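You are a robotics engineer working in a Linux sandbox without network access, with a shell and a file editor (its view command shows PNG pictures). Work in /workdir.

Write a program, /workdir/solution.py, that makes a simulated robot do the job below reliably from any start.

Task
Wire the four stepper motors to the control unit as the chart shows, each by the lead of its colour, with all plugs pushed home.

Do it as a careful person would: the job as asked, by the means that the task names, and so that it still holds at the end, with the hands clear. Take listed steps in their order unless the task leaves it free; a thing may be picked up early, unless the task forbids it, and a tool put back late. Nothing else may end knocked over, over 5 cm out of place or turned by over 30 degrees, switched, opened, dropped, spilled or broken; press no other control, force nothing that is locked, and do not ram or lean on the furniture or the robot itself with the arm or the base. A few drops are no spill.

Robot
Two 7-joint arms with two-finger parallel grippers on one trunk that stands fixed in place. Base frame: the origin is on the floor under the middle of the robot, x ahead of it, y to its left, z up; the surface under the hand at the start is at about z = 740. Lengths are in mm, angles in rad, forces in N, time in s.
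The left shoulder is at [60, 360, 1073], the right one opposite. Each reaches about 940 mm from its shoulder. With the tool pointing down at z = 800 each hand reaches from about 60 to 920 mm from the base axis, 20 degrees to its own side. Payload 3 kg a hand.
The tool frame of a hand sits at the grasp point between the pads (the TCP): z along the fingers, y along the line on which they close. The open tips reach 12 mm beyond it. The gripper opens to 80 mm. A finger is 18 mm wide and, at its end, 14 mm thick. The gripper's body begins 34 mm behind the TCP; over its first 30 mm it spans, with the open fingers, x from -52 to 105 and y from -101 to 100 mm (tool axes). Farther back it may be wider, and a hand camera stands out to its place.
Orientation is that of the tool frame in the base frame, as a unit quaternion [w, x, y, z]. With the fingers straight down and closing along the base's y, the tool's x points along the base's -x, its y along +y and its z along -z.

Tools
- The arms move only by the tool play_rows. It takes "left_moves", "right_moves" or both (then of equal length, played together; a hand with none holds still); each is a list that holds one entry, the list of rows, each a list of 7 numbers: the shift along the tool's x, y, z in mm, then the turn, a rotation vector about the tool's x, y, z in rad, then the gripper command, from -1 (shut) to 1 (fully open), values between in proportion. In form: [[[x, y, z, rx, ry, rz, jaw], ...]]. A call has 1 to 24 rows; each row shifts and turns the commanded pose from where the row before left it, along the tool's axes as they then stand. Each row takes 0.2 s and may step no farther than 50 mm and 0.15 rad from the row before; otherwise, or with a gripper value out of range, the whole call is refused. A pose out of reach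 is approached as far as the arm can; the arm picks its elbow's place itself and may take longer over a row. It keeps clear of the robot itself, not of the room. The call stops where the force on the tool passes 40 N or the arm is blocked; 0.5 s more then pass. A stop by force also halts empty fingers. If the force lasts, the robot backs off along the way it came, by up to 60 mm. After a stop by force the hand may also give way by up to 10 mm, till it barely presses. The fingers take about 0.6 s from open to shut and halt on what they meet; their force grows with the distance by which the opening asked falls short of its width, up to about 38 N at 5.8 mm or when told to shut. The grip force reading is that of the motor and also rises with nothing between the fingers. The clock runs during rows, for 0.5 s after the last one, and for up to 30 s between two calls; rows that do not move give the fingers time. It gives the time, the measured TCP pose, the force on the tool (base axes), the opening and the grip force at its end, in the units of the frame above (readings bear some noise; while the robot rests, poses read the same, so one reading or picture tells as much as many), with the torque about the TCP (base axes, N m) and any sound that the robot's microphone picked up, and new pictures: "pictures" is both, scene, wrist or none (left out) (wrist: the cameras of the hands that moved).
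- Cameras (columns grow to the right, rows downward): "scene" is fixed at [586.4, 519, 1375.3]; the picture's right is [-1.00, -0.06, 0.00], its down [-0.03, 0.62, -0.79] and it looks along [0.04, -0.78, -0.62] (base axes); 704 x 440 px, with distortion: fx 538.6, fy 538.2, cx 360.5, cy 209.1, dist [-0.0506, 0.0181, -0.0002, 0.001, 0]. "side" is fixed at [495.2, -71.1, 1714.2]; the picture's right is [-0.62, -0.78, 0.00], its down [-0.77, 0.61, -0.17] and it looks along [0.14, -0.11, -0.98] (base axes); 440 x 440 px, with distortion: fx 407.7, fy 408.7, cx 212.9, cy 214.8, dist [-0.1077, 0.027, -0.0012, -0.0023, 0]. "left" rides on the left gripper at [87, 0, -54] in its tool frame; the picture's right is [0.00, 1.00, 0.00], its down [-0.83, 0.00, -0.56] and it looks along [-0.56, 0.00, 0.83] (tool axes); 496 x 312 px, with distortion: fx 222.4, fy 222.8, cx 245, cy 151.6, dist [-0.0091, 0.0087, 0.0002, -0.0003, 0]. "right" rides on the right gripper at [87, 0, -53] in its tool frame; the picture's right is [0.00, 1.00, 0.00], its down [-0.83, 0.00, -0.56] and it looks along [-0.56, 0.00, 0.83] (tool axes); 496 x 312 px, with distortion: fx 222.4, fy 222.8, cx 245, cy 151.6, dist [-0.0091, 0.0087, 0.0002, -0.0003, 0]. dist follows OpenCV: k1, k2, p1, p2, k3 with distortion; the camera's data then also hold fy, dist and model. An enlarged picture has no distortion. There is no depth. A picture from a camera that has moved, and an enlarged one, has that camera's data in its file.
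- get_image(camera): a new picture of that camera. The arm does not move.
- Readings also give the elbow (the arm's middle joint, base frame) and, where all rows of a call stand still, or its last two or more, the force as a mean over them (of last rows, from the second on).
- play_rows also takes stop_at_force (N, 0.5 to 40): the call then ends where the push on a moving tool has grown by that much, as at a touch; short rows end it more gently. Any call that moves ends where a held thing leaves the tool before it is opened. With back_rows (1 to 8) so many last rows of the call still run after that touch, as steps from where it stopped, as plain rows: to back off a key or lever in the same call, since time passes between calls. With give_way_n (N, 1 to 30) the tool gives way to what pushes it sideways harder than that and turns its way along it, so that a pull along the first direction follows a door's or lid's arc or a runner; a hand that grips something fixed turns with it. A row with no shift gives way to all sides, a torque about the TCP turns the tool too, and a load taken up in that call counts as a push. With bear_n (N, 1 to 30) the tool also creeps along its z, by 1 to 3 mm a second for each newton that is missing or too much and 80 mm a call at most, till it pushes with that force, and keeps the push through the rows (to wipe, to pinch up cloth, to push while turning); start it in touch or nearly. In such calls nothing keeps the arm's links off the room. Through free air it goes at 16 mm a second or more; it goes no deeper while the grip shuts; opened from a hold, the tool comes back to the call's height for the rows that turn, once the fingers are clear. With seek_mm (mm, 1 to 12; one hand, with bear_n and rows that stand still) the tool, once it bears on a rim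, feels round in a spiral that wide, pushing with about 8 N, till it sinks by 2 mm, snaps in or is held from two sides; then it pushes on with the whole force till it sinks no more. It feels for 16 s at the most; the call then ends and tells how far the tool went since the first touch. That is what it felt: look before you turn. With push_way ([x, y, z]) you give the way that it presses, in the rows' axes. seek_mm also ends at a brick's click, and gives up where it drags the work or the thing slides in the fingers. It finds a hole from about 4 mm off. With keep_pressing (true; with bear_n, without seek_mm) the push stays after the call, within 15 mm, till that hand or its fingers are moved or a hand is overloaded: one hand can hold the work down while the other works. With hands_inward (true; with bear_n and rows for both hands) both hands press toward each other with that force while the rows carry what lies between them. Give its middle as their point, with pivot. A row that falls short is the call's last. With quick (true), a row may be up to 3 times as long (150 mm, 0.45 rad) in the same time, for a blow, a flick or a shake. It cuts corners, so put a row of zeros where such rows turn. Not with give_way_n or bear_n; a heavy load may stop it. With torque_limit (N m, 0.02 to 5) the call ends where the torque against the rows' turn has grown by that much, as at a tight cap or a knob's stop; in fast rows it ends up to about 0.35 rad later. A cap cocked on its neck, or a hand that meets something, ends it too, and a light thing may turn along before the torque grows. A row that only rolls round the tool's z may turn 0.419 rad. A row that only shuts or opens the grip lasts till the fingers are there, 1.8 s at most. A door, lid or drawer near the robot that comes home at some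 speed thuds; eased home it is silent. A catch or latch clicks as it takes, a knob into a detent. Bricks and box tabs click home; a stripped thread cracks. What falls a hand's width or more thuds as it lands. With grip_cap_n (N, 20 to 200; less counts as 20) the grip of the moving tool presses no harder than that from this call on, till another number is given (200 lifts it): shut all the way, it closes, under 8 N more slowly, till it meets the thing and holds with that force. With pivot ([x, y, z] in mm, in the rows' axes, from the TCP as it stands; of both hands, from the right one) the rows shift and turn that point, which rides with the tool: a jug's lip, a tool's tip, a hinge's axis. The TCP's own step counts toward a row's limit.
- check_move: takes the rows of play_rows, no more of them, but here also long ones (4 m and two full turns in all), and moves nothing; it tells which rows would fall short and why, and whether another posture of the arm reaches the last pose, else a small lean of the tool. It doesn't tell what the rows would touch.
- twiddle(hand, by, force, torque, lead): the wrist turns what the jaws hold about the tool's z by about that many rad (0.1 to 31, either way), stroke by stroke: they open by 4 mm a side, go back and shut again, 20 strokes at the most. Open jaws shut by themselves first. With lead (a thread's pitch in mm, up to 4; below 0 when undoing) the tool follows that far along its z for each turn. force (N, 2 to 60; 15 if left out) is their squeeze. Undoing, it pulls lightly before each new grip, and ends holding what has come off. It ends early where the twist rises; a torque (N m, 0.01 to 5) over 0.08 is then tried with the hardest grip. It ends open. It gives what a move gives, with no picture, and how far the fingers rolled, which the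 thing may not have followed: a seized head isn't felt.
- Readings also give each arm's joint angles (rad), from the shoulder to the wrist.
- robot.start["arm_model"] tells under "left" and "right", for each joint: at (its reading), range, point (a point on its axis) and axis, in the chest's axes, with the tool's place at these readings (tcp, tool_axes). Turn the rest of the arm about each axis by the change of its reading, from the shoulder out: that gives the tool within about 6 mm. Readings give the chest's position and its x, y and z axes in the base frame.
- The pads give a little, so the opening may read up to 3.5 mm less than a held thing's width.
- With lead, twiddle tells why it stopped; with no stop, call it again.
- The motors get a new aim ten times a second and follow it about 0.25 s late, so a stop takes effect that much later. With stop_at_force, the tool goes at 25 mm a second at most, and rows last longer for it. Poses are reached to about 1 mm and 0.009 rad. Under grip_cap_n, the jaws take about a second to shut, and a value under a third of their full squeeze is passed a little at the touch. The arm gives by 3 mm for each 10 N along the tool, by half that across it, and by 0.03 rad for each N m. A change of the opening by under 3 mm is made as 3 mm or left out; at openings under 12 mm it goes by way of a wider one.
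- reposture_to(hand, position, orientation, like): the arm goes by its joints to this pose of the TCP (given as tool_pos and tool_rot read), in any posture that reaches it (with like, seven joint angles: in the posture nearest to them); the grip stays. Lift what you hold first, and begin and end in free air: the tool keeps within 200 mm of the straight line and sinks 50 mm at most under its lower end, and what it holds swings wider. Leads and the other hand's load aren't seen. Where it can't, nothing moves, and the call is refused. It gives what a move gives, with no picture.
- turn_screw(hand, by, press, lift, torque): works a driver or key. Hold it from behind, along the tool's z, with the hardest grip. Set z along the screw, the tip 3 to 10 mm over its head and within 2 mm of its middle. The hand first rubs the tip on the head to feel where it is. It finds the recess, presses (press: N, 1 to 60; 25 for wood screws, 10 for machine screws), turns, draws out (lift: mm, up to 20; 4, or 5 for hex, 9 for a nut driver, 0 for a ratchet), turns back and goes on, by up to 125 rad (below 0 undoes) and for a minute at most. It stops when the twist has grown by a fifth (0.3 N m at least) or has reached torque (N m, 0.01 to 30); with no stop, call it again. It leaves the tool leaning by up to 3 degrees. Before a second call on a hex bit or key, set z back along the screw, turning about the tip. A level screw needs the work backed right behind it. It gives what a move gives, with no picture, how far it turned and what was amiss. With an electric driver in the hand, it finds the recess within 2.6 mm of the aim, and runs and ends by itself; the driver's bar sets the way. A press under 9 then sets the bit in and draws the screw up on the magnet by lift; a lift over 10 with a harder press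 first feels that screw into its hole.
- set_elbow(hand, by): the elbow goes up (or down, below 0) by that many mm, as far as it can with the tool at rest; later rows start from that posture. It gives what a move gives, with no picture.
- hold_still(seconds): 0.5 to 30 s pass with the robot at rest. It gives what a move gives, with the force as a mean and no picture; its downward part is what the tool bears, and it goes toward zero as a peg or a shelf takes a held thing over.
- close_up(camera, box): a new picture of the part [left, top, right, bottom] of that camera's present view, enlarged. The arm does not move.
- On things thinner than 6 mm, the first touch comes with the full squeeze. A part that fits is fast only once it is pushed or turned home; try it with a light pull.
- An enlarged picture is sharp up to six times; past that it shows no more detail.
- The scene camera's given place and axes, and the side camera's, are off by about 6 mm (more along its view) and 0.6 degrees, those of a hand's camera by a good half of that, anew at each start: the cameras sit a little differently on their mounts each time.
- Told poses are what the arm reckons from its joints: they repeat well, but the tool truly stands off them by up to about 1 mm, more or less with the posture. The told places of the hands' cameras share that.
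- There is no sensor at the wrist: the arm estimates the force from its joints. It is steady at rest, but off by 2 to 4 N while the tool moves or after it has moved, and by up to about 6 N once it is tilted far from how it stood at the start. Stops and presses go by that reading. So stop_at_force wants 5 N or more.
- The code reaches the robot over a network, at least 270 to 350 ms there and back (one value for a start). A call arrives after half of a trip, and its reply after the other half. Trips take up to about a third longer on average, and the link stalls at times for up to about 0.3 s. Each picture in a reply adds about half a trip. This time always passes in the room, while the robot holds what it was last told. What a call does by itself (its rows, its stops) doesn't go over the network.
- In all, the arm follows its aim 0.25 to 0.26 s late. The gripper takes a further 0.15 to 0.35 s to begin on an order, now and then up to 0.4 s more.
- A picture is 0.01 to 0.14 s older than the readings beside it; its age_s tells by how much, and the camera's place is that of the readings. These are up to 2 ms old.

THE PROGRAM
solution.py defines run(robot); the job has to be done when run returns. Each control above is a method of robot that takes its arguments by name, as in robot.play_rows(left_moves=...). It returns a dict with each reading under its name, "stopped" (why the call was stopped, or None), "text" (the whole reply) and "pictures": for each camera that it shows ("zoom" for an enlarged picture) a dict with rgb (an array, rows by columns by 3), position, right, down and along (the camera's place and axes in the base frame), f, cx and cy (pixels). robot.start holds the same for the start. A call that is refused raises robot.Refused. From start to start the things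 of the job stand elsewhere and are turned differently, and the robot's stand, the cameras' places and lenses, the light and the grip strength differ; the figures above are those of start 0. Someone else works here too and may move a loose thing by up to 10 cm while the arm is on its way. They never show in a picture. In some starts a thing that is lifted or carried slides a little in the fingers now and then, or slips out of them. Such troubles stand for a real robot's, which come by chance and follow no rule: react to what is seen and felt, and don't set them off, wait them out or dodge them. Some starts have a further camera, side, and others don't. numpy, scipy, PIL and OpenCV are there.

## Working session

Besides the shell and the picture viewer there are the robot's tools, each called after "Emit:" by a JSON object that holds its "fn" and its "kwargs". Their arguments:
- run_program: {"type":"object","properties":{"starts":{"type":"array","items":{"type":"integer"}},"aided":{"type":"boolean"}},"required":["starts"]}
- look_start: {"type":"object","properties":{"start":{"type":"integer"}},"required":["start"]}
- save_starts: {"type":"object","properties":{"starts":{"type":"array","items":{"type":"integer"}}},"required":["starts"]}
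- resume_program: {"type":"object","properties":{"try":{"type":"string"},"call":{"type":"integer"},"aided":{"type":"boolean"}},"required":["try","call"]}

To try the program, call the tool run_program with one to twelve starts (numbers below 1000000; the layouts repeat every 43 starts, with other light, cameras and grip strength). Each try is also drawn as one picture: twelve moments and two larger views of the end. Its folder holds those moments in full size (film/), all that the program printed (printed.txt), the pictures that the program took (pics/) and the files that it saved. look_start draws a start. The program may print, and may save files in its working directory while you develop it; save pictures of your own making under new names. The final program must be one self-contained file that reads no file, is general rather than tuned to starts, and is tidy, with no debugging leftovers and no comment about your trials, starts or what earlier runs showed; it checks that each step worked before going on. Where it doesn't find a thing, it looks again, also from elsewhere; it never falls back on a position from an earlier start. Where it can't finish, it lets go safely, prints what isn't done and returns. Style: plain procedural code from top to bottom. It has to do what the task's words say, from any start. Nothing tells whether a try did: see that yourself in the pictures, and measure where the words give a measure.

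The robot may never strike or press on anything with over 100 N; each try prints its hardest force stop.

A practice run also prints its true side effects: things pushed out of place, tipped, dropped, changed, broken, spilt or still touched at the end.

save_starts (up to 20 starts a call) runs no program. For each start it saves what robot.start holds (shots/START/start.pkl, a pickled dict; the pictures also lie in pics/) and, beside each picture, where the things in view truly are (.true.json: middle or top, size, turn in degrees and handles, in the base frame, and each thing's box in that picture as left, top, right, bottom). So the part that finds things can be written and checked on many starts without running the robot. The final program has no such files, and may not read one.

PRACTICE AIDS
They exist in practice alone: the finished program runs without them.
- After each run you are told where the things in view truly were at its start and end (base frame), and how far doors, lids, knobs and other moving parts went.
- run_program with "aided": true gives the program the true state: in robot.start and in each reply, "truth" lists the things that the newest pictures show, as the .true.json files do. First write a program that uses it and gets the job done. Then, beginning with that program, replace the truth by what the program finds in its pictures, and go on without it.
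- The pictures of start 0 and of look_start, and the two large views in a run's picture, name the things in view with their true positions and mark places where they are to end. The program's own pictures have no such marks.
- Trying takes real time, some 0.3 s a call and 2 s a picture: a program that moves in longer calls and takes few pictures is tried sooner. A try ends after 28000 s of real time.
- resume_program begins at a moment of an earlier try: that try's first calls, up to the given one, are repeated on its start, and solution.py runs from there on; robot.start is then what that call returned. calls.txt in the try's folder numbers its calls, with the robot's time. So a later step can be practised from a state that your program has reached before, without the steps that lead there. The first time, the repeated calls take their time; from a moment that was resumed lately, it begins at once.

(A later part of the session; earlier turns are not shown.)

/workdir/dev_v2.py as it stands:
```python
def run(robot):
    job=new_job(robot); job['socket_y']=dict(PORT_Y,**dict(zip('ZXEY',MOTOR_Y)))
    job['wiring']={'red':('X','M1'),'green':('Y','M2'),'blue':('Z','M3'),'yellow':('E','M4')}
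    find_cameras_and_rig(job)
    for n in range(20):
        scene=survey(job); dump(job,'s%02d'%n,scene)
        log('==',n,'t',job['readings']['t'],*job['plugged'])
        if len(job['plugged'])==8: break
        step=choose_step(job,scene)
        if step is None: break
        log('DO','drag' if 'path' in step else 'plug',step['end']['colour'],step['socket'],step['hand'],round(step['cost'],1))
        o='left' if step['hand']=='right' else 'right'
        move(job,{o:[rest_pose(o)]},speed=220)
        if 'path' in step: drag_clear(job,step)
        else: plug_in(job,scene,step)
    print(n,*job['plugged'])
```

View /workdir/tmp/a.png

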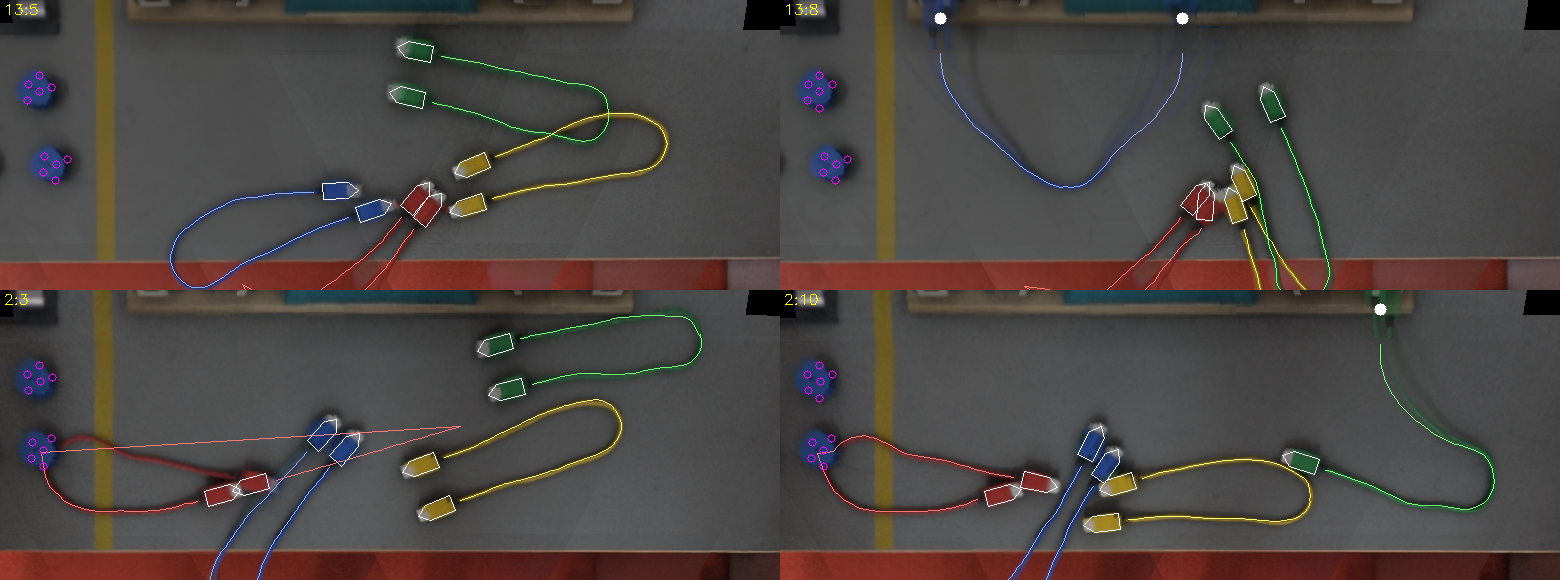

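```bash
cd /workdir && ls && wc -l src/*.py dev_v2.py && cat src/1_head.py src/2_geometry.py
```

```text
__pycache__
build.sh
col.py
dev.py
dev_e.py
dev_ins.py
dev_survey.py
dev_v1.py
dev_v2.py
dims.py
fing.py
geo.py
lib.py
main.py
mont.py
mont2.py
pics
runs
shots
show.py
solution.py
src
src_v1
start0
t1.py
t2.py
t3.py
t4.py
t5.py
tall.py
tmp
   39 src/1_head.py
  115 src/2_geometry.py
  166 src/3_fitting.py
  156 src/4_robot.py
  198 src/5_survey.py
  254 src/6_grasp.py
  179 src/7_handling.py
    9 src/8_log.py
   16 dev_v2.py
 1132 total
"""Wire four stepper motors to a control unit, one coloured lead each.

Lengths are in mm. A pose is a pair (position, rotation matrix) in the base frame.
Rig axes: the origin is on the table under the middle of the control unit's face, x goes into the
sockets, y to the robot's left, z up. Plug axes: the origin is where the nose leaves the body,
x goes along the nose, y across the wide side.
"""
import itertools

import cv2
import numpy as np
from scipy import ndimage
from scipy.spatial.transform import Rotation

HANDS = ("left", "right")
SIDE = {"left": 1, "right": -1}
SHOULDER = {hand: np.array([60., 360. * SIDE[hand], 1073.]) for hand in HANDS}
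HUES = {"red": 2, "green": 138, "blue": 221, "yellow": 47, "teal": 193}
CHROMA = {"red": (1, -.5, -.5), "green": (-.5, 1, -.5), "blue": (-.5, -.5, 1), "yellow": (.5, .5, -1),
          "teal": (-1, .5, .5)}
LEADS = ("red", "green", "blue", "yellow")
UP = np.array([0., 0., 1.])
FINGERS_DOWN = np.diag([-1., 1., -1.])

TABLE_Z = 740.
PORT_Y = {"M1": 66., "M2": 22., "M3": -22., "M4": -66.}
MOTOR_Y = (220., 150., -150., -220.)
SOCKET_Z = 40.
RIM_SIZE, RIM_WIDTH = (13.65, 9.85), .7
UNIT_BOX = ((0., -97., 11.), (60.5, 97., 67.5))
BODY_BOX = ((-26., -8., -6.5), (0., 8., 6.5))
NOSE_LENGTH = 10.1
TAIL_END = (-35., 0., 0.)
CABLE_STEP, CABLE_STEPS = 6., 64

CLEAR_HEIGHT = 80.
SURVEY_STOPS = ((-170, 90, 200, -6), (-170, -90, 200, -6), (-75, 0, 175, -18))


# ---------------------------------------------------------------- geometry

def turn(axis, degrees):
    return Rotation.from_euler(axis, degrees, degrees=True).as_matrix()


def hand_rotation(yaw, tilt=0., roll=0.):
    """Fingers down, with the camera looking along yaw; a positive tilt points the fingers forward."""
    return turn("z", yaw) @ turn("x", roll) @ turn("y", -tilt) @ FINGERS_DOWN


def heading(direction):
    return np.degrees(np.arctan2(direction[1], direction[0]))


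def wrap(degrees):
    return (degrees + 180) % 360 - 180


def angle_between(first, second):
    return np.degrees(Rotation.from_matrix(first.T @ second).magnitude())


def to_base(pose, points):
    return pose[0] + np.asarray(points, float) @ pose[1].T


def to_local(pose, points):
    return (np.asarray(points, float) - pose[0]) @ pose[1]


def compose(first, second):
    return to_base(first, second[0]), first[1] @ second[1]


def inverse(pose):
    return -pose[1].T @ pose[0], pose[1].T


def nearest(point, others):
    return np.linalg.norm(np.reshape(others, (-1, 3)) - point, axis=1).min(initial=np.inf)


def lattice(*axes):
    return np.stack(np.meshgrid(*axes, indexing="ij"), -1).reshape(-1, len(axes)).astype(float)


def rounded_box(box, radius):
    """Points whose convex hull is a box with rounded edges."""
    low, high = np.array(box[0]) + radius, np.array(box[1]) - radius
    ways = lattice((0, 1), (0, 1), (0, 1))[1:]
    ways /= np.linalg.norm(ways, axis=1, keepdims=True)
    return np.vstack([np.where(signs > 0, high, low) + radius * ways * signs
                      for signs in lattice((-1, 1), (-1, 1), (-1, 1))])


BODY = rounded_box(BODY_BOX, 1.1)
NOSE = np.vstack([lattice((0, NOSE_LENGTH - 1.5), (-5.9, 5.9), (-4.07, 4.07)),
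                  lattice((NOSE_LENGTH,), (-5., 5.), (-3.17, 3.17))])
TAIL = np.vstack([lattice((-26,), (-4, 4), (-4, 4)), lattice((-35,), (-3, 3), (-3, 3))])
UNIT = rounded_box(UNIT_BOX, 2.)


# ---------------------------------------------------------------- pictures

def camera_pose(view):
    return np.asarray(view["position"], float), np.column_stack([view["right"], view["down"], view["along"]])


def project(view, points):
    local = to_local(camera_pose(view), points)
    depth = np.maximum(local[..., 2], 1.)
    x, y = local[..., 0] / depth, local[..., 1] / depth
    if "dist" in view:
        k1, k2, p1, p2, k3 = view["dist"]
        r = np.minimum(x * x + y * y, 4.)
        gain = 1 + r * (k1 + r * (k2 + r * k3))
        x, y = (x * gain + 2 * p1 * x * y + p2 * (r + 2 * x * x),
                y * gain + 2 * p2 * x * y + p1 * (r + 2 * y * y))
    return np.stack([view["cx"] + view["f"] * x, view["cy"] + view.get("fy", view["f"]) * y], -1)


def pixels_per_mm(view, point):
    return view["f"] / max((point - view["position"]) @ view["along"], 1.)


def in_picture(view, pixels, margin=0.):
    height, width = view["rgb"].shape[:2]
    return np.all((pixels >= margin) & (pixels <= np.array([width, height]) - 1 - margin), axis=-1)


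def sample(image, pixels):
    return ndimage.map_coordinates(image, [pixels[..., 1], pixels[..., 0]], order=1, mode="nearest")


def table_grey(view):
    """The colour of the table, taken as the median of the picture's unsaturated middle tones."""
    pixels = view["rgb"][:view["rgb"].shape[0] * 2 // 3:2, ::2].reshape(-1, 3).astype(float)
    plain = pixels[(np.ptp(pixels, axis=1) < .3 * pixels.max(axis=1)) & (pixels.max(axis=1) > 30)]
    return np.median(plain, axis=0) if len(plain) else np.full(3, 90.)


def balanced(view):
    """The picture with the table's grey as one."""
    return (view["rgb"] / view["grey"]).astype(np.float32)


def colour_masks(view):
    hue, saturation, value = cv2.split(cv2.cvtColor(cv2.GaussianBlur(balanced(view), (0, 0), .6), cv2.COLOR_RGB2HSV))
    masks = {name: (abs(wrap(hue - centre)) < (20 if name == "green" else 11)) & (value > .3)
             & (saturation > {"yellow": .58, "red": .42}.get(name, .36)) for name, centre in HUES.items()}
    masks["white"] = (saturation < .25) & (value > 1.3)
    return masks
```

```bash
cd /workdir && cat src/3_fitting.py src/4_robot.py
```

```text
# ---------------------------------------------------------------- fitting shapes to edges

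def outline(view, pose, shape, spacing):
    """Points of a convex shape that lie on its outline in a picture, their normals there, and the outline."""
    pixels = project(view, to_base(pose, shape))
    hull = cv2.convexHull(pixels.astype(np.float32), returnPoints=False)[:, 0]
    points, normals = [np.zeros((0, 3))], [np.zeros((0, 2))]
    for a, b in zip(hull, np.roll(hull, -1)):
        side = pixels[b] - pixels[a]
        length = np.linalg.norm(side)
        count = min(int(length / spacing), 40)
        if count:
            normal = np.array([side[1], -side[0]]) / length
            points.append(shape[a] + np.outer((np.arange(count) + .5) / count, shape[b] - shape[a]))
            normals.append(np.tile(normal * np.sign(normal @ (pixels[a] - pixels.mean(axis=0))), (count, 1)))
    return np.vstack(points), np.vstack(normals), pixels[hull].astype(np.float32)


def depth_inside(polygon, pixels):
    return np.array([cv2.pointPolygonTest(polygon, (float(u), float(v)), True) for u, v in pixels])


def slopes(image, pixels, normals, reach):
    """How fast the image rises along each normal, in steps of a quarter pixel, and those steps."""
    steps = np.arange(-round(4 * reach), round(4 * reach) + 1) / 4
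    line = pixels[:, None] + steps[:, None] * normals[:, None]
    tangents = (normals @ [[0, 1], [-1, 0]])[:, None]
    profile = np.mean([sample(image, line + k * tangents) for k in (-1.5, -.5, .5, 1.5)], axis=0)
    return 4 * ndimage.gaussian_filter1d(profile, 2.5, axis=1, order=1, mode="nearest"), steps


def matches(view, points, pixels, normals, response, steps, least):
    """For each point, the pixel along its normal where the response peaks, and whether that is an edge."""
    peak = (response * (1 - .3 * (steps / steps[-1]) ** 2)).argmax(axis=1)
    found = (response[np.arange(len(peak)), peak] > least) & (peak > 0) & (peak < len(steps) - 1)
    return view, points, normals, pixels + steps[peak, None] * normals, found


def falling_edges(view, pose, points, normals, image, reach, least):
    pixels = project(view, to_base(pose, points))
    seen = in_picture(view, pixels, 2)
    rise, steps = slopes(image, pixels[seen], normals[seen], max(2., reach * pixels_per_mm(view, pose[0])))
    return matches(view, points[seen], pixels[seen], normals[seen], -rise, steps, least)


def plug_edges(view, pose, reach, colour):
    """Edge matches for a plug's coloured body and for its white nose."""
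    image = balanced(view)
    spacing = max(2., .7 * pixels_per_mm(view, pose[0]))
    body, nose, tail = (outline(view, pose, shape, spacing) for shape in (BODY, NOSE, TAIL))
    eye = to_local(pose, view["position"])[0]
    covers = ([nose[2]] if eye > 0 else [tail[2]] if eye < -26 else []), [body[2]]
    found = []
    for (points, normals, _), polygons, channel in zip((body, nose), covers, (image @ CHROMA[colour], image.min(axis=2))):
        free = np.ones(len(points), bool)
        for polygon in polygons:
            free &= depth_inside(polygon, project(view, to_base(pose, points))) < -.6 * spacing
        found.append(falling_edges(view, pose, points[free], normals[free], channel, reach, .035))
    return found


def unit_edges(view, pose, reach):
    points, normals, _ = outline(view, pose, UNIT, 3.)
    return [falling_edges(view, pose, points, normals, balanced(view) @ CHROMA["teal"], reach, .03)]


def rim_outline(view, pose):
    """Points on the middle line of a socket's rim, side by side, and their normals in the picture."""
    half = np.array([0, *RIM_SIZE]) / 2
    outward = np.repeat([[0, 1, 0], [0, -1, 0], [0, 0, 1], [0, 0, -1]], 12, axis=0)
    along = np.cross(outward, [1, 0, 0])
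    points = (outward + along * np.tile(np.linspace(-.8, .8, 12), 4)[:, None]) * half
    pixels = project(view, to_base(pose, points))
    normals = (project(view, to_base(pose, points + along)) - pixels) @ [[0, 1], [-1, 0]]
    normals *= np.sign(np.sum(normals * (pixels - pixels.mean(axis=0)), axis=1, keepdims=True))
    return points, pixels, normals / np.linalg.norm(normals, axis=1, keepdims=True)


def rim_edges(view, pose, reach, white_face):
    """Edge matches for a socket's grey rim, between the dark hole and the face around it."""
    points, pixels, normals = rim_outline(view, pose)
    scale = pixels_per_mm(view, pose[0])
    image = np.log(balanced(view)[..., 0] + .15)
    inner, steps = slopes(image, pixels - normals * scale * RIM_WIDTH / 2, normals, reach * scale)
    outer, _ = slopes(image, pixels + normals * scale * RIM_WIDTH / 2, normals, reach * scale)
    response = np.sqrt(np.maximum(inner, 0) * np.maximum(outer if white_face else -outer, 0))
    return [matches(view, points, pixels, normals, response, steps, .04)]


def shifted(pose, change):
    return compose(pose, (change[:3], Rotation.from_rotvec(change[3:]).as_matrix()))


def misfit(pose, edges):
    return np.concatenate([np.sum((project(view, to_base(pose, points)) - pixels) * normals, axis=1)
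                           for view, points, normals, pixels, _ in edges])


def fit_pose(guess, spread, find_edges, reaches, noise=.4):
    """Move a shape from its guessed pose till it fits the edges that are found within shrinking reaches.

    spread is how far the guess may be off, in mm and degrees, along and about the shape's axes. Returns
    the pose and, for each set of edges, the share of its points that fit.
    """
    stiffness = 1 / np.concatenate([spread[:3], np.radians(spread[3:])]) ** 2
    nudges = np.diag([1e-2] * 3 + [1e-3] * 3)
    change = np.zeros(6)
    for reach in reaches:
        edges = find_edges(shifted(guess, change), reach)
        found = np.concatenate([edge[4] for edge in edges])
        wide = max(noise, .3 * reach * pixels_per_mm(edges[0][0], guess[0]))
        for scale in np.geomspace(wide, max(noise, wide / 4), 4):
            errors = misfit(shifted(guess, change), edges)
            jacobian = np.column_stack([(misfit(shifted(guess, change + nudge), edges) - errors) / nudge.sum()
                                        for nudge in nudges])
            weights = found / (scale ** 2 + errors ** 2) / 4
            change -= np.linalg.solve(jacobian.T @ (jacobian * weights[:, None]) + np.diag(stiffness),
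                                      jacobian.T @ (errors * weights) + stiffness * change)
    pose = shifted(guess, change)
    return pose, [np.sum(edge[4] & (abs(misfit(pose, [edge])) < 2.5 * noise)) / max(len(edge[4]), 1) for edge in edges]


def camera_error(view, opening):
    """How far a hand's camera sits off its told place, in tool axes, from where it sees the pads' borders."""
    steps = np.linspace(0, 1, 10)[:, None]
    borders = [np.array(start) + steps * np.subtract(end, start) + [0, opening / 2, 0]
               for start, end in (((9, 9.4, 9), (9, 9.55, -3.7)), ((6.5, 8.3, -5.7), (-7, 8.3, -5.7)))]
    points = np.array([border * [1, side, 1] for border in borders for side in (-1, 1)])
    pixels = project(view, to_base(view["tool"], points))
    normals = (pixels[:, -1] - pixels[:, 0]) @ [[0, 1], [-1, 0]]
    normals *= np.sign(normals[:, :1]) * [[1], [-1], [1], [-1]] / np.linalg.norm(normals, axis=1, keepdims=True)
    points, normals = points.reshape(-1, 3), np.repeat(normals, len(steps), axis=0)
    darkness = -np.log(view["rgb"].mean(axis=2) + 15)
    errors = lattice(*[np.arange(-11, 11.1, .75)] * 3)
    pixels = project(view, to_base(view["tool"], points - errors[:, None]))
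    contrast = np.minimum(sample(darkness, pixels + 1.5 * normals) - sample(darkness, pixels - 1.5 * normals), .7)
    guess = shifted(view["tool"], np.r_[-errors[contrast.mean(axis=1).argmax()], 0, 0, 0])
    pose, (share,) = fit_pose(guess, (3, 3, 3, .01, .01, .01),
                              lambda at, reach: [falling_edges(view, at, points, -normals, darkness, reach, .03)], (1.5, 1))
    return -to_local(view["tool"], pose[0]) if share > .7 else None


def find_rig(views):
    """The rig's pose, from the outline of the teal control unit, or None."""
    inside = lattice((8, 54), np.linspace(-90, 90, 7), (67,)), lattice((0,), np.linspace(-88, 88, 5), (19,))
    around = np.vstack([lattice((72,), np.linspace(-90, 90, 5), (67,)), lattice((-8,), np.linspace(-90, 90, 5), (7,)),
                        lattice((15, 45), (-115, 115), (67,))])
    points = np.vstack([*inside, around])
    signs = np.r_[np.ones(len(points) - len(around)), -np.ones(len(around))]
    places = lattice(np.arange(620, 940, 6), np.arange(-350, 300, 6), (TABLE_Z,))
    masks = [cv2.GaussianBlur(colour_masks(view)["teal"].astype(np.float32), (0, 0), 2) for view in views]
    best = 0., None
    for yaw in range(-24, 25, 4):
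        spots = places[:, None] + points @ turn("z", yaw).T
        scores = sum(sample(mask, project(view, spots)) for view, mask in zip(views, masks)) @ signs
        if scores.max() > best[0]:
            best = scores.max(), (places[scores.argmax()], turn("z", yaw))
    return None if best[1] is None else refit_rig(views, best[1], (9, 6, 4, 3, 2))


def refit_rig(views, guess, reaches):
    pose, shares = fit_pose(guess, (10, 10, 1, .01, .01, 4), lambda at, reach: [
        edge for view in views for edge in unit_edges(view, at, reach)], reaches, noise=.8)
    return pose if max(shares) > .6 else None


# ---------------------------------------------------------------- moving and looking

def tool_pose(job, hand):
    w, x, y, z = job["readings"][hand + "_tool_rot"]
    return np.array(job["readings"][hand + "_tool_pos"], float), Rotation.from_quat([x, y, z, w]).as_matrix()


def opening(job, hand):
    return job["readings"][hand + "_grip_width"]


def force(job, hand):
    return np.array(job["readings"][hand + "_contact_force"], float)


def steps_needed(start, goal, speed):
    return int(max(np.linalg.norm(goal[0] - start[0]) / (speed * .2), angle_between(start[1], goal[1]) / 7.5)) + 1


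def rows_between(start, goal, count, jaw):
    step = Rotation.from_matrix(start[1].T @ goal[1]).as_rotvec() / count
    shift = start[1].T @ (goal[0] - start[0]) / count
    return [[*Rotation.from_rotvec(-k * step).apply(shift).tolist(), *step.tolist(), jaw] for k in range(count)]


def still_rows(job, hand, count):
    return [[0., 0., 0., 0., 0., 0., job["jaw"][hand]]] * count


def play(job, rows, **options):
    """Play rows for one hand or both. Returns whether they ran to their end."""
    for first in range(0, len(next(iter(rows.values()))), 24):
        reply = job["robot"].play_rows(**{hand + "_moves": [part[first:first + 24]] for hand, part in rows.items()},
                                       **options)
        job["readings"] = reply
        if reply["stopped"]:
            return False
    return True


def move(job, paths, speed=170., settle=0, **options):
    """Take each hand through its list of poses, all hands in step. Returns whether nothing stopped them."""
    rows = {hand: [] for hand in paths}
    starts = {hand: tool_pose(job, hand) for hand in paths}
    for poses in zip(*paths.values()):
        goals = dict(zip(paths, poses))
        count = max(steps_needed(starts[hand], goals[hand], speed) for hand in paths)
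        for hand in paths:
            rows[hand] += rows_between(starts[hand], goals[hand], count, job["jaw"][hand])
        starts = goals
    return play(job, {hand: part + still_rows(job, hand, settle) for hand, part in rows.items()}, **options)


def aim_jaws(job, hand, width):
    """Set the opening that the next rows of this hand will ask for."""
    job["jaw"][hand] = width / 40. - 1


def set_jaws(job, hand, width):
    aim_jaws(job, hand, width)
    play(job, {hand: still_rows(job, hand, 2)})


def raised(pose, height):
    """The same pose, at least so high over the table."""
    return np.array([*pose[0][:2], max(pose[0][2], TABLE_Z + height)]), pose[1]


def turning_path(hand, start, goal):
    """Poses from start to goal that turn the hand the way round that its wrist allows."""
    yaws = [wrap(heading(pose[1][:, 1]) - 90 + 70 * SIDE[hand]) for pose in (start, goal)]
    if abs(yaws[1] - yaws[0]) < 150:
        return [goal]
    return [((start[0] + goal[0]) / 2, hand_rotation(np.mean(yaws) - 70 * SIDE[hand])), goal]


def raise_elbow(job, hand):
    """Bring back an elbow that has swung out of the upright plane through shoulder and wrist."""
    across = np.cross(UP, to_base(tool_pose(job, hand), [0, 0, -207]) - SHOULDER[hand])
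    log('  elbow',hand,np.round(job["readings"][hand + "_elbow"]),round(across @ (job["readings"][hand + "_elbow"] - SHOULDER[hand]) / np.linalg.norm(across)))
    if abs(across @ (job["readings"][hand + "_elbow"] - SHOULDER[hand])) > 40 * np.linalg.norm(across):
        job["readings"] = job["robot"].set_elbow(hand=hand, by=200)


def travel(job, hand, goal, speed=170., settle=0):
    """Go up to where the hand clears the rig, across, and down to the goal."""
    start = raised(tool_pose(job, hand), CLEAR_HEIGHT)
    move(job, {hand: [start, *turning_path(hand, start, raised(goal, CLEAR_HEIGHT))]}, speed)
    raise_elbow(job, hand)
    move(job, {hand: [goal]}, speed / 2, settle)


def rest_pose(hand):
    return np.array([520., 420. * SIDE[hand] - 40, TABLE_Z + 250]), FINGERS_DOWN


def as_view(job, hand, picture):
    """A hand camera's picture with the tool's pose, the table's grey and the camera's true place."""
    view = dict(picture, tool=compose(camera_pose(picture), inverse(job["mount"][hand])), grey=job["grey"][hand])
    view["position"] = picture["position"] + view["tool"][1] @ job["camera_error"][hand]
    return view


def look_from(job, goals):
    """Move both hands and take a picture with each."""
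    move(job, {hand: [pose] for hand, pose in goals.items()}, speed=200., settle=1)
    views = []
    for hand in goals:
        raise_elbow(job, hand)
        picture = job["robot"].get_image(camera=hand)["pictures"][hand]
        job["grey"][hand] = table_grey(picture)
        views.append(as_view(job, hand, picture))
    return views


def look_closely(job, hand, points, margin):
    """An enlarged picture from a hand's camera that shows these points with a margin in mm."""
    view = dict(job["robot"].start["pictures"][hand])
    tool = tool_pose(job, hand)
    place, axes = compose(tool, job["mount"][hand])
    view.update(position=place + tool[1] @ job["camera_error"][hand], right=axes[:, 0], down=axes[:, 1], along=axes[:, 2])
    pixels = project(view, points)
    size = np.array(view["rgb"].shape[1::-1], float)
    span = np.ptp(pixels, axis=0) + 2 * margin * pixels_per_mm(view, np.mean(points, axis=0))
    span = size * np.clip(max(span / size), 1 / 6, .9)
    corner = np.clip((pixels.min(axis=0) + pixels.max(axis=0) - span) / 2, 0, size - span)
    reply = job["robot"].close_up(camera=hand, box=[*corner.tolist(), *(corner + span).tolist()])
    return as_view(job, hand, reply["pictures"]["zoom"])


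def new_job(robot):
    job = {"robot": robot, "readings": robot.start, "jaw": dict.fromkeys(HANDS, 1.), "mount": {}, "grey": {},
           "camera_error": {hand: np.zeros(3) for hand in HANDS}, "plugged": {}, "tried": []}
    for hand in HANDS:
        job["mount"][hand] = compose(inverse(tool_pose(job, hand)), camera_pose(robot.start["pictures"][hand]))
        job["grey"][hand] = table_grey(robot.start["pictures"][hand])
    return job


def find_cameras_and_rig(job):
    """Measure where the hands' cameras sit and where the rig stands. Returns whether that worked."""
    for ahead, aside in ((560, -50), (620, -130), (520, 30), (600, 80)):
        views = look_from(job, {hand: (np.array([ahead, aside + 170. * SIDE[hand], TABLE_Z + 250]), FINGERS_DOWN)
                                for hand in HANDS})
        errors = [camera_error(view, opening(job, hand)) for hand, view in zip(HANDS, views)]
        if any(error is None for error in errors):
            continue
        for hand, view, error in zip(HANDS, views, errors):
            job["camera_error"][hand] = job["camera_error"][hand] + error
            view["position"] = view["position"] + view["tool"][1] @ error
        job["rig"] = find_rig(views)
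        if job["rig"] is not None:
            return True
    return False
```

```bash
cd /workdir && cat src/5_survey.py
```

```text
# ---------------------------------------------------------------- surveying the leads

def survey_views(job, stops):
    """Pictures of the table in front of the rig. A stop gives both hands' place in rig axes and their tilt."""
    for hand in HANDS:
        aim_jaws(job, hand, 80)
        if tool_pose(job, hand)[0][2] < TABLE_Z + CLEAR_HEIGHT - 5:
            move(job, {hand: [raised(tool_pose(job, hand), CLEAR_HEIGHT)]})
    views = []
    for x, y, height, tilt in stops:
        views += look_from(job, {hand: compose(job["rig"], (np.array([x, y + 165. * SIDE[hand], height]),
                                                            hand_rotation(0, tilt))) for hand in HANDS})
    return views


def visible(view, pixels):
    """Whether pixels lie in a hand camera's picture, off the open fingers."""
    return in_picture(view, pixels, 1) & ((pixels[..., 1] < 200) | (abs(pixels[..., 0] - view["cx"]) < 70))


def mean_over_views(views, layer, points):
    total, count = 0., 0.
    for view in views:
        pixels = project(view, points)
        seen = visible(view, pixels)
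        total, count = total + seen * sample(view["layers"][layer], pixels), count + seen
    return total / np.maximum(count, 2)


def read_table(job, views):
    """Find the table's front edge and any yellow line that is painted on it."""
    for view in views:
        saturation = cv2.cvtColor(cv2.GaussianBlur(balanced(view), (0, 0), 1), cv2.COLOR_RGB2HSV)[..., 1]
        view["layers"] = {"yellow": np.float32(colour_masks(view)["yellow"]), "floor": np.float32(saturation > .3)}
    xs, ys = np.arange(-265., -10), np.arange(-400., 400)
    points = to_base(job["rig"], lattice(xs, ys, (0,)))
    floor = np.percentile(mean_over_views(views, "floor", points).reshape(len(xs), -1)[:, 150:600], 15, axis=1) > .3
    floor &= xs < -100
    job["table_edge"] = xs[floor].max() if floor.any() else xs[0]
    yellow = mean_over_views(views, "yellow", points).reshape(len(xs), -1)[xs > job["table_edge"]]
    job["paint"] = ys[ndimage.binary_dilation(ndimage.binary_opening(np.median(yellow, axis=0) > .3, np.ones(9)), np.ones(9))]


def add_layers(job, view):
    """Give a view the maps that the search for plugs and cables reads."""
    hue, saturation, value = cv2.split(cv2.cvtColor(cv2.GaussianBlur(balanced(view), (0, 0), .6), cv2.COLOR_RGB2HSV))
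    masks = dict(colour_masks(view), dark=value < .55)
    if len(job["paint"]):
        line = lattice(np.arange(job["table_edge"], 150, .5), np.arange(job["paint"].min(), job["paint"].max(), .5), (0,))
        pixels = project(view, to_base(job["rig"], line)).round().astype(int)
        pixels = pixels[in_picture(view, pixels)]
        masks["yellow"][pixels[:, 1], pixels[:, 0]] = False
    view["layers"] = {name: blurred(mask, .8) for name, mask in masks.items()}
    for colour in LEADS:
        tint = np.exp(-(wrap(hue - HUES[colour]) / (22 if colour == "green" else 13)) ** 2)
        tint *= np.clip((saturation - .15) / .45, 0, 1) * (value > .25)
        view["layers"]["thin " + colour] = np.minimum(1.4 * cv2.morphologyEx(
            blurred(tint, 1.2), cv2.MORPH_TOPHAT, cv2.getStructuringElement(cv2.MORPH_ELLIPSE, (13, 13))), 1)
        view["layers"]["thick " + colour] = blurred(masks[colour], 3)


def blurred(image, sigma):
    return cv2.GaussianBlur(np.float32(image), (0, 0), sigma)


def lumps(job, views, colour):
    """Places in front of the rig where the views agree on something of this colour that is thicker than a cable."""
    points = to_base(job["rig"], lattice(np.arange(job["table_edge"] + 8, 4, 4), np.arange(-440, 380, 4), np.arange(7, 60, 5)))
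    thickness = mean_over_views(views, "thick " + colour, points)
    points = points[np.argsort(-thickness)[:np.sum(thickness > .55)]]
    middles = []
    while len(points):
        middles.append(points[0])
        points = points[np.linalg.norm((points - points[0]) * [1, 1, .6], axis=1) > 14]
    return middles


def body_middle(plug):
    return to_base(plug, [-13, 0, 0])


def upright(plug):
    """Of a plug's two poses that look the same, the one with its z up."""
    return plug if plug[1][2, 2] >= 0 else (plug[0], plug[1] @ turn("x", 180))


def socket_pose(job, socket):
    return compose(job["rig"], (np.array([1., job["socket_y"][socket], SOCKET_Z]), np.eye(3)))


def plug_likeness(views, colour, centres, rotations):
    """How well the views show a loose plug with its body's middle at each centre, turned in each way."""
    parts = ((colour, 1., lattice((-10, 0, 10), (-5, 5), (0,))), ("white", .6, lattice((19, 21), (-3, 3), (2,))),
             ("dark", .25, lattice((-17, -20), (0,), (1,))), (colour, -.6, lattice((-8, 8), (-16, 16), (0,))))
    return sum(weight * mean_over_views(views, layer, centres[:, None, None] + points @ rotations.transpose(0, 2, 1)).mean(axis=-1)
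               for layer, weight, points in parts)


def fit_plug(views, colour, guess, spread, reaches, noise):
    """A plug's pose, and the share of its body's and its nose's outline that fits."""
    pose, shares = fit_pose(guess, spread, lambda at, reach: [
        edge for view in views for edge in plug_edges(view, at, reach, colour)], reaches, noise)
    return pose, np.mean(shares[::2]), np.mean(shares[1::2])


def plug_near(views, colour, middle, yaws):
    """The plug that fits best near a place, and how sure that is, from 0 to about 3."""
    rotations = np.array([turn("z", yaw) @ turn("y", pitch) for yaw in yaws for pitch in (-25, 0, 25)])
    centres = middle + lattice(*[(-4, 0, 4)] * 3)
    centres[:, 2] = np.maximum(centres[:, 2], TABLE_Z + 6.5)
    likeness = plug_likeness(views, colour, centres, rotations) - .05 * abs(rotations[:, 2, 0])
    i, k = np.unravel_index(likeness.argmax(), likeness.shape)
    guess = centres[i] + 13 * rotations[k][:, 0], rotations[k]
    near = [view for view in views if visible(view, project(view, to_base(guess, [[10, 0, 0], [-26, 0, 0]]))).all()]
    if likeness[i, k] < .9 or not near:
        return guess, likeness[i, k]
    pose, body_share, nose_share = fit_plug(near, colour, guess, (4, 4, 4, 12, 12, 12), (5, 4, 3, 2), .7)
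    likeness = plug_likeness(views, colour, body_middle(pose)[None], pose[1][None])[0, 0]
    return upright(pose), likeness + body_share + nose_share / 2


def trace_cable(views, colour, plug):
    """Follow a cable from a plug's tail for its whole length. Returns its points and how well they show."""
    bends = np.radians(lattice((-26, -14, -6, 0, 6, 14, 26), (-14, -6, 0, 6, 14)))
    paths = to_base(plug, TAIL_END + lattice((0,), (-2, 0, 2), (-2, 0, 2)))[:, None]
    angles = np.tile([np.arctan2(-plug[1][1, 0], -plug[1][0, 0]), np.arcsin(-plug[1][2, 0])], (len(paths), 1))
    scores = np.zeros(len(paths))
    for _ in range(CABLE_STEPS):
        parents = np.repeat(np.arange(len(paths)), len(bends))
        yaw, climb = (angles[:, None] + bends).reshape(-1, 2).T
        ends = paths[parents, -1] + CABLE_STEP * np.column_stack([np.cos(yaw) * np.cos(climb),
                                                                  np.sin(yaw) * np.cos(climb), np.sin(climb)])
        totals = (scores[parents] + mean_over_views(views, "thin " + colour, ends) - np.tile(bends ** 2 @ [1, 2], len(paths))
                  - .3 * climb ** 2 - .1 * np.maximum(TABLE_Z + 1 - ends[:, 2], 0))
        order = np.argsort(-totals)[:2000]
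        _, first = np.unique(np.column_stack([ends / 1.5, 4 * yaw, 4 * climb])[order].round(), axis=0, return_index=True)
        keep = order[np.sort(first)[:120]]
        paths = np.concatenate([paths[parents[keep]], ends[keep, None]], axis=1)
        angles, scores = np.column_stack([yaw, climb])[keep], totals[keep]
    return np.maximum(paths[0], [-np.inf, -np.inf, TABLE_Z + 2]), scores[0] / CABLE_STEPS


def joined(first, second):
    """One cable from the first halves of its traces from either end."""
    return np.vstack([first[:CABLE_STEPS // 2 + 1], second[CABLE_STEPS // 2::-1]])


def read_lead(job, views, colour, middles):
    """A lead's cable and its loose ends, each with its plug's pose, the cable from there on, and whether it is seen."""
    seated = [socket_pose(job, socket) for socket in job["wiring"][colour] if socket in job["plugged"]]
    taken = [body_middle(socket_pose(job, socket)) for socket in job["plugged"]]
    if len(seated) == 2:
        return joined(*(trace_cable(views, colour, plug)[0] for plug in seated)), []
    found = []
    for middle in middles:
        if nearest(middle, taken + [body_middle(plug) for plug, _ in found]) > 14:
            plug, sure = plug_near(views, colour, middle, range(0, 360, 12))
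            if sure > 2 and nearest(body_middle(plug), taken) > 15:
                found.append((plug, sure))
    if not seated and not found:
        return np.zeros((0, 3)), []
    first = seated[0] if seated else max(found, key=lambda pair: pair[1])[0]
    cable, shows = trace_cable(views, colour, first)
    ends = [] if seated else [{"colour": colour, "plug": first, "cable": cable, "seen": True}]
    way = (cable[-2] - cable[-5]) / np.linalg.norm(cable[-2] - cable[-5])
    middle = cable[-1] + 22 * way
    found.append(plug_near(views, colour, middle, heading(way) + np.arange(-36, 37, 12)))
    second, sure = max((pair for pair in found if nearest(body_middle(pair[0]), [body_middle(first)]) > 12),
                       key=lambda pair: pair[1] + (nearest(body_middle(pair[0]), [middle]) < 25), default=(None, 0))
    if sure > 1.7:
        ends.append({"colour": colour, "plug": second, "cable": trace_cable(views, colour, second)[0], "seen": True})
        cable = joined(cable, ends[-1]["cable"])
    elif second is not None and shows > .45:
        ends.append({"colour": colour, "plug": second, "cable": cable[::-1], "seen": False})
    return cable, ends


def read_scene(job, views):
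    """The leads' cables by colour, their loose ends, and other coloured things that lie about."""
    if "paint" not in job:
        job["rig"] = refit_rig(views, job["rig"], (4, 3, 2)) or job["rig"]
        read_table(job, views)
    for view in views:
        add_layers(job, view)
    scene = {"views": views, "cables": {}, "ends": [], "things": []}
    for colour in LEADS:
        middles = lumps(job, views, colour)
        scene["cables"][colour], ends = read_lead(job, views, colour, middles)
        scene["ends"] += ends
        scene["things"] += [middle for middle in middles if middle[2] < TABLE_Z + 20
                            and nearest(middle, scene["cables"][colour]) > 45]
    return scene


def survey(job):
    return read_scene(job, survey_views(job, SURVEY_STOPS))
```

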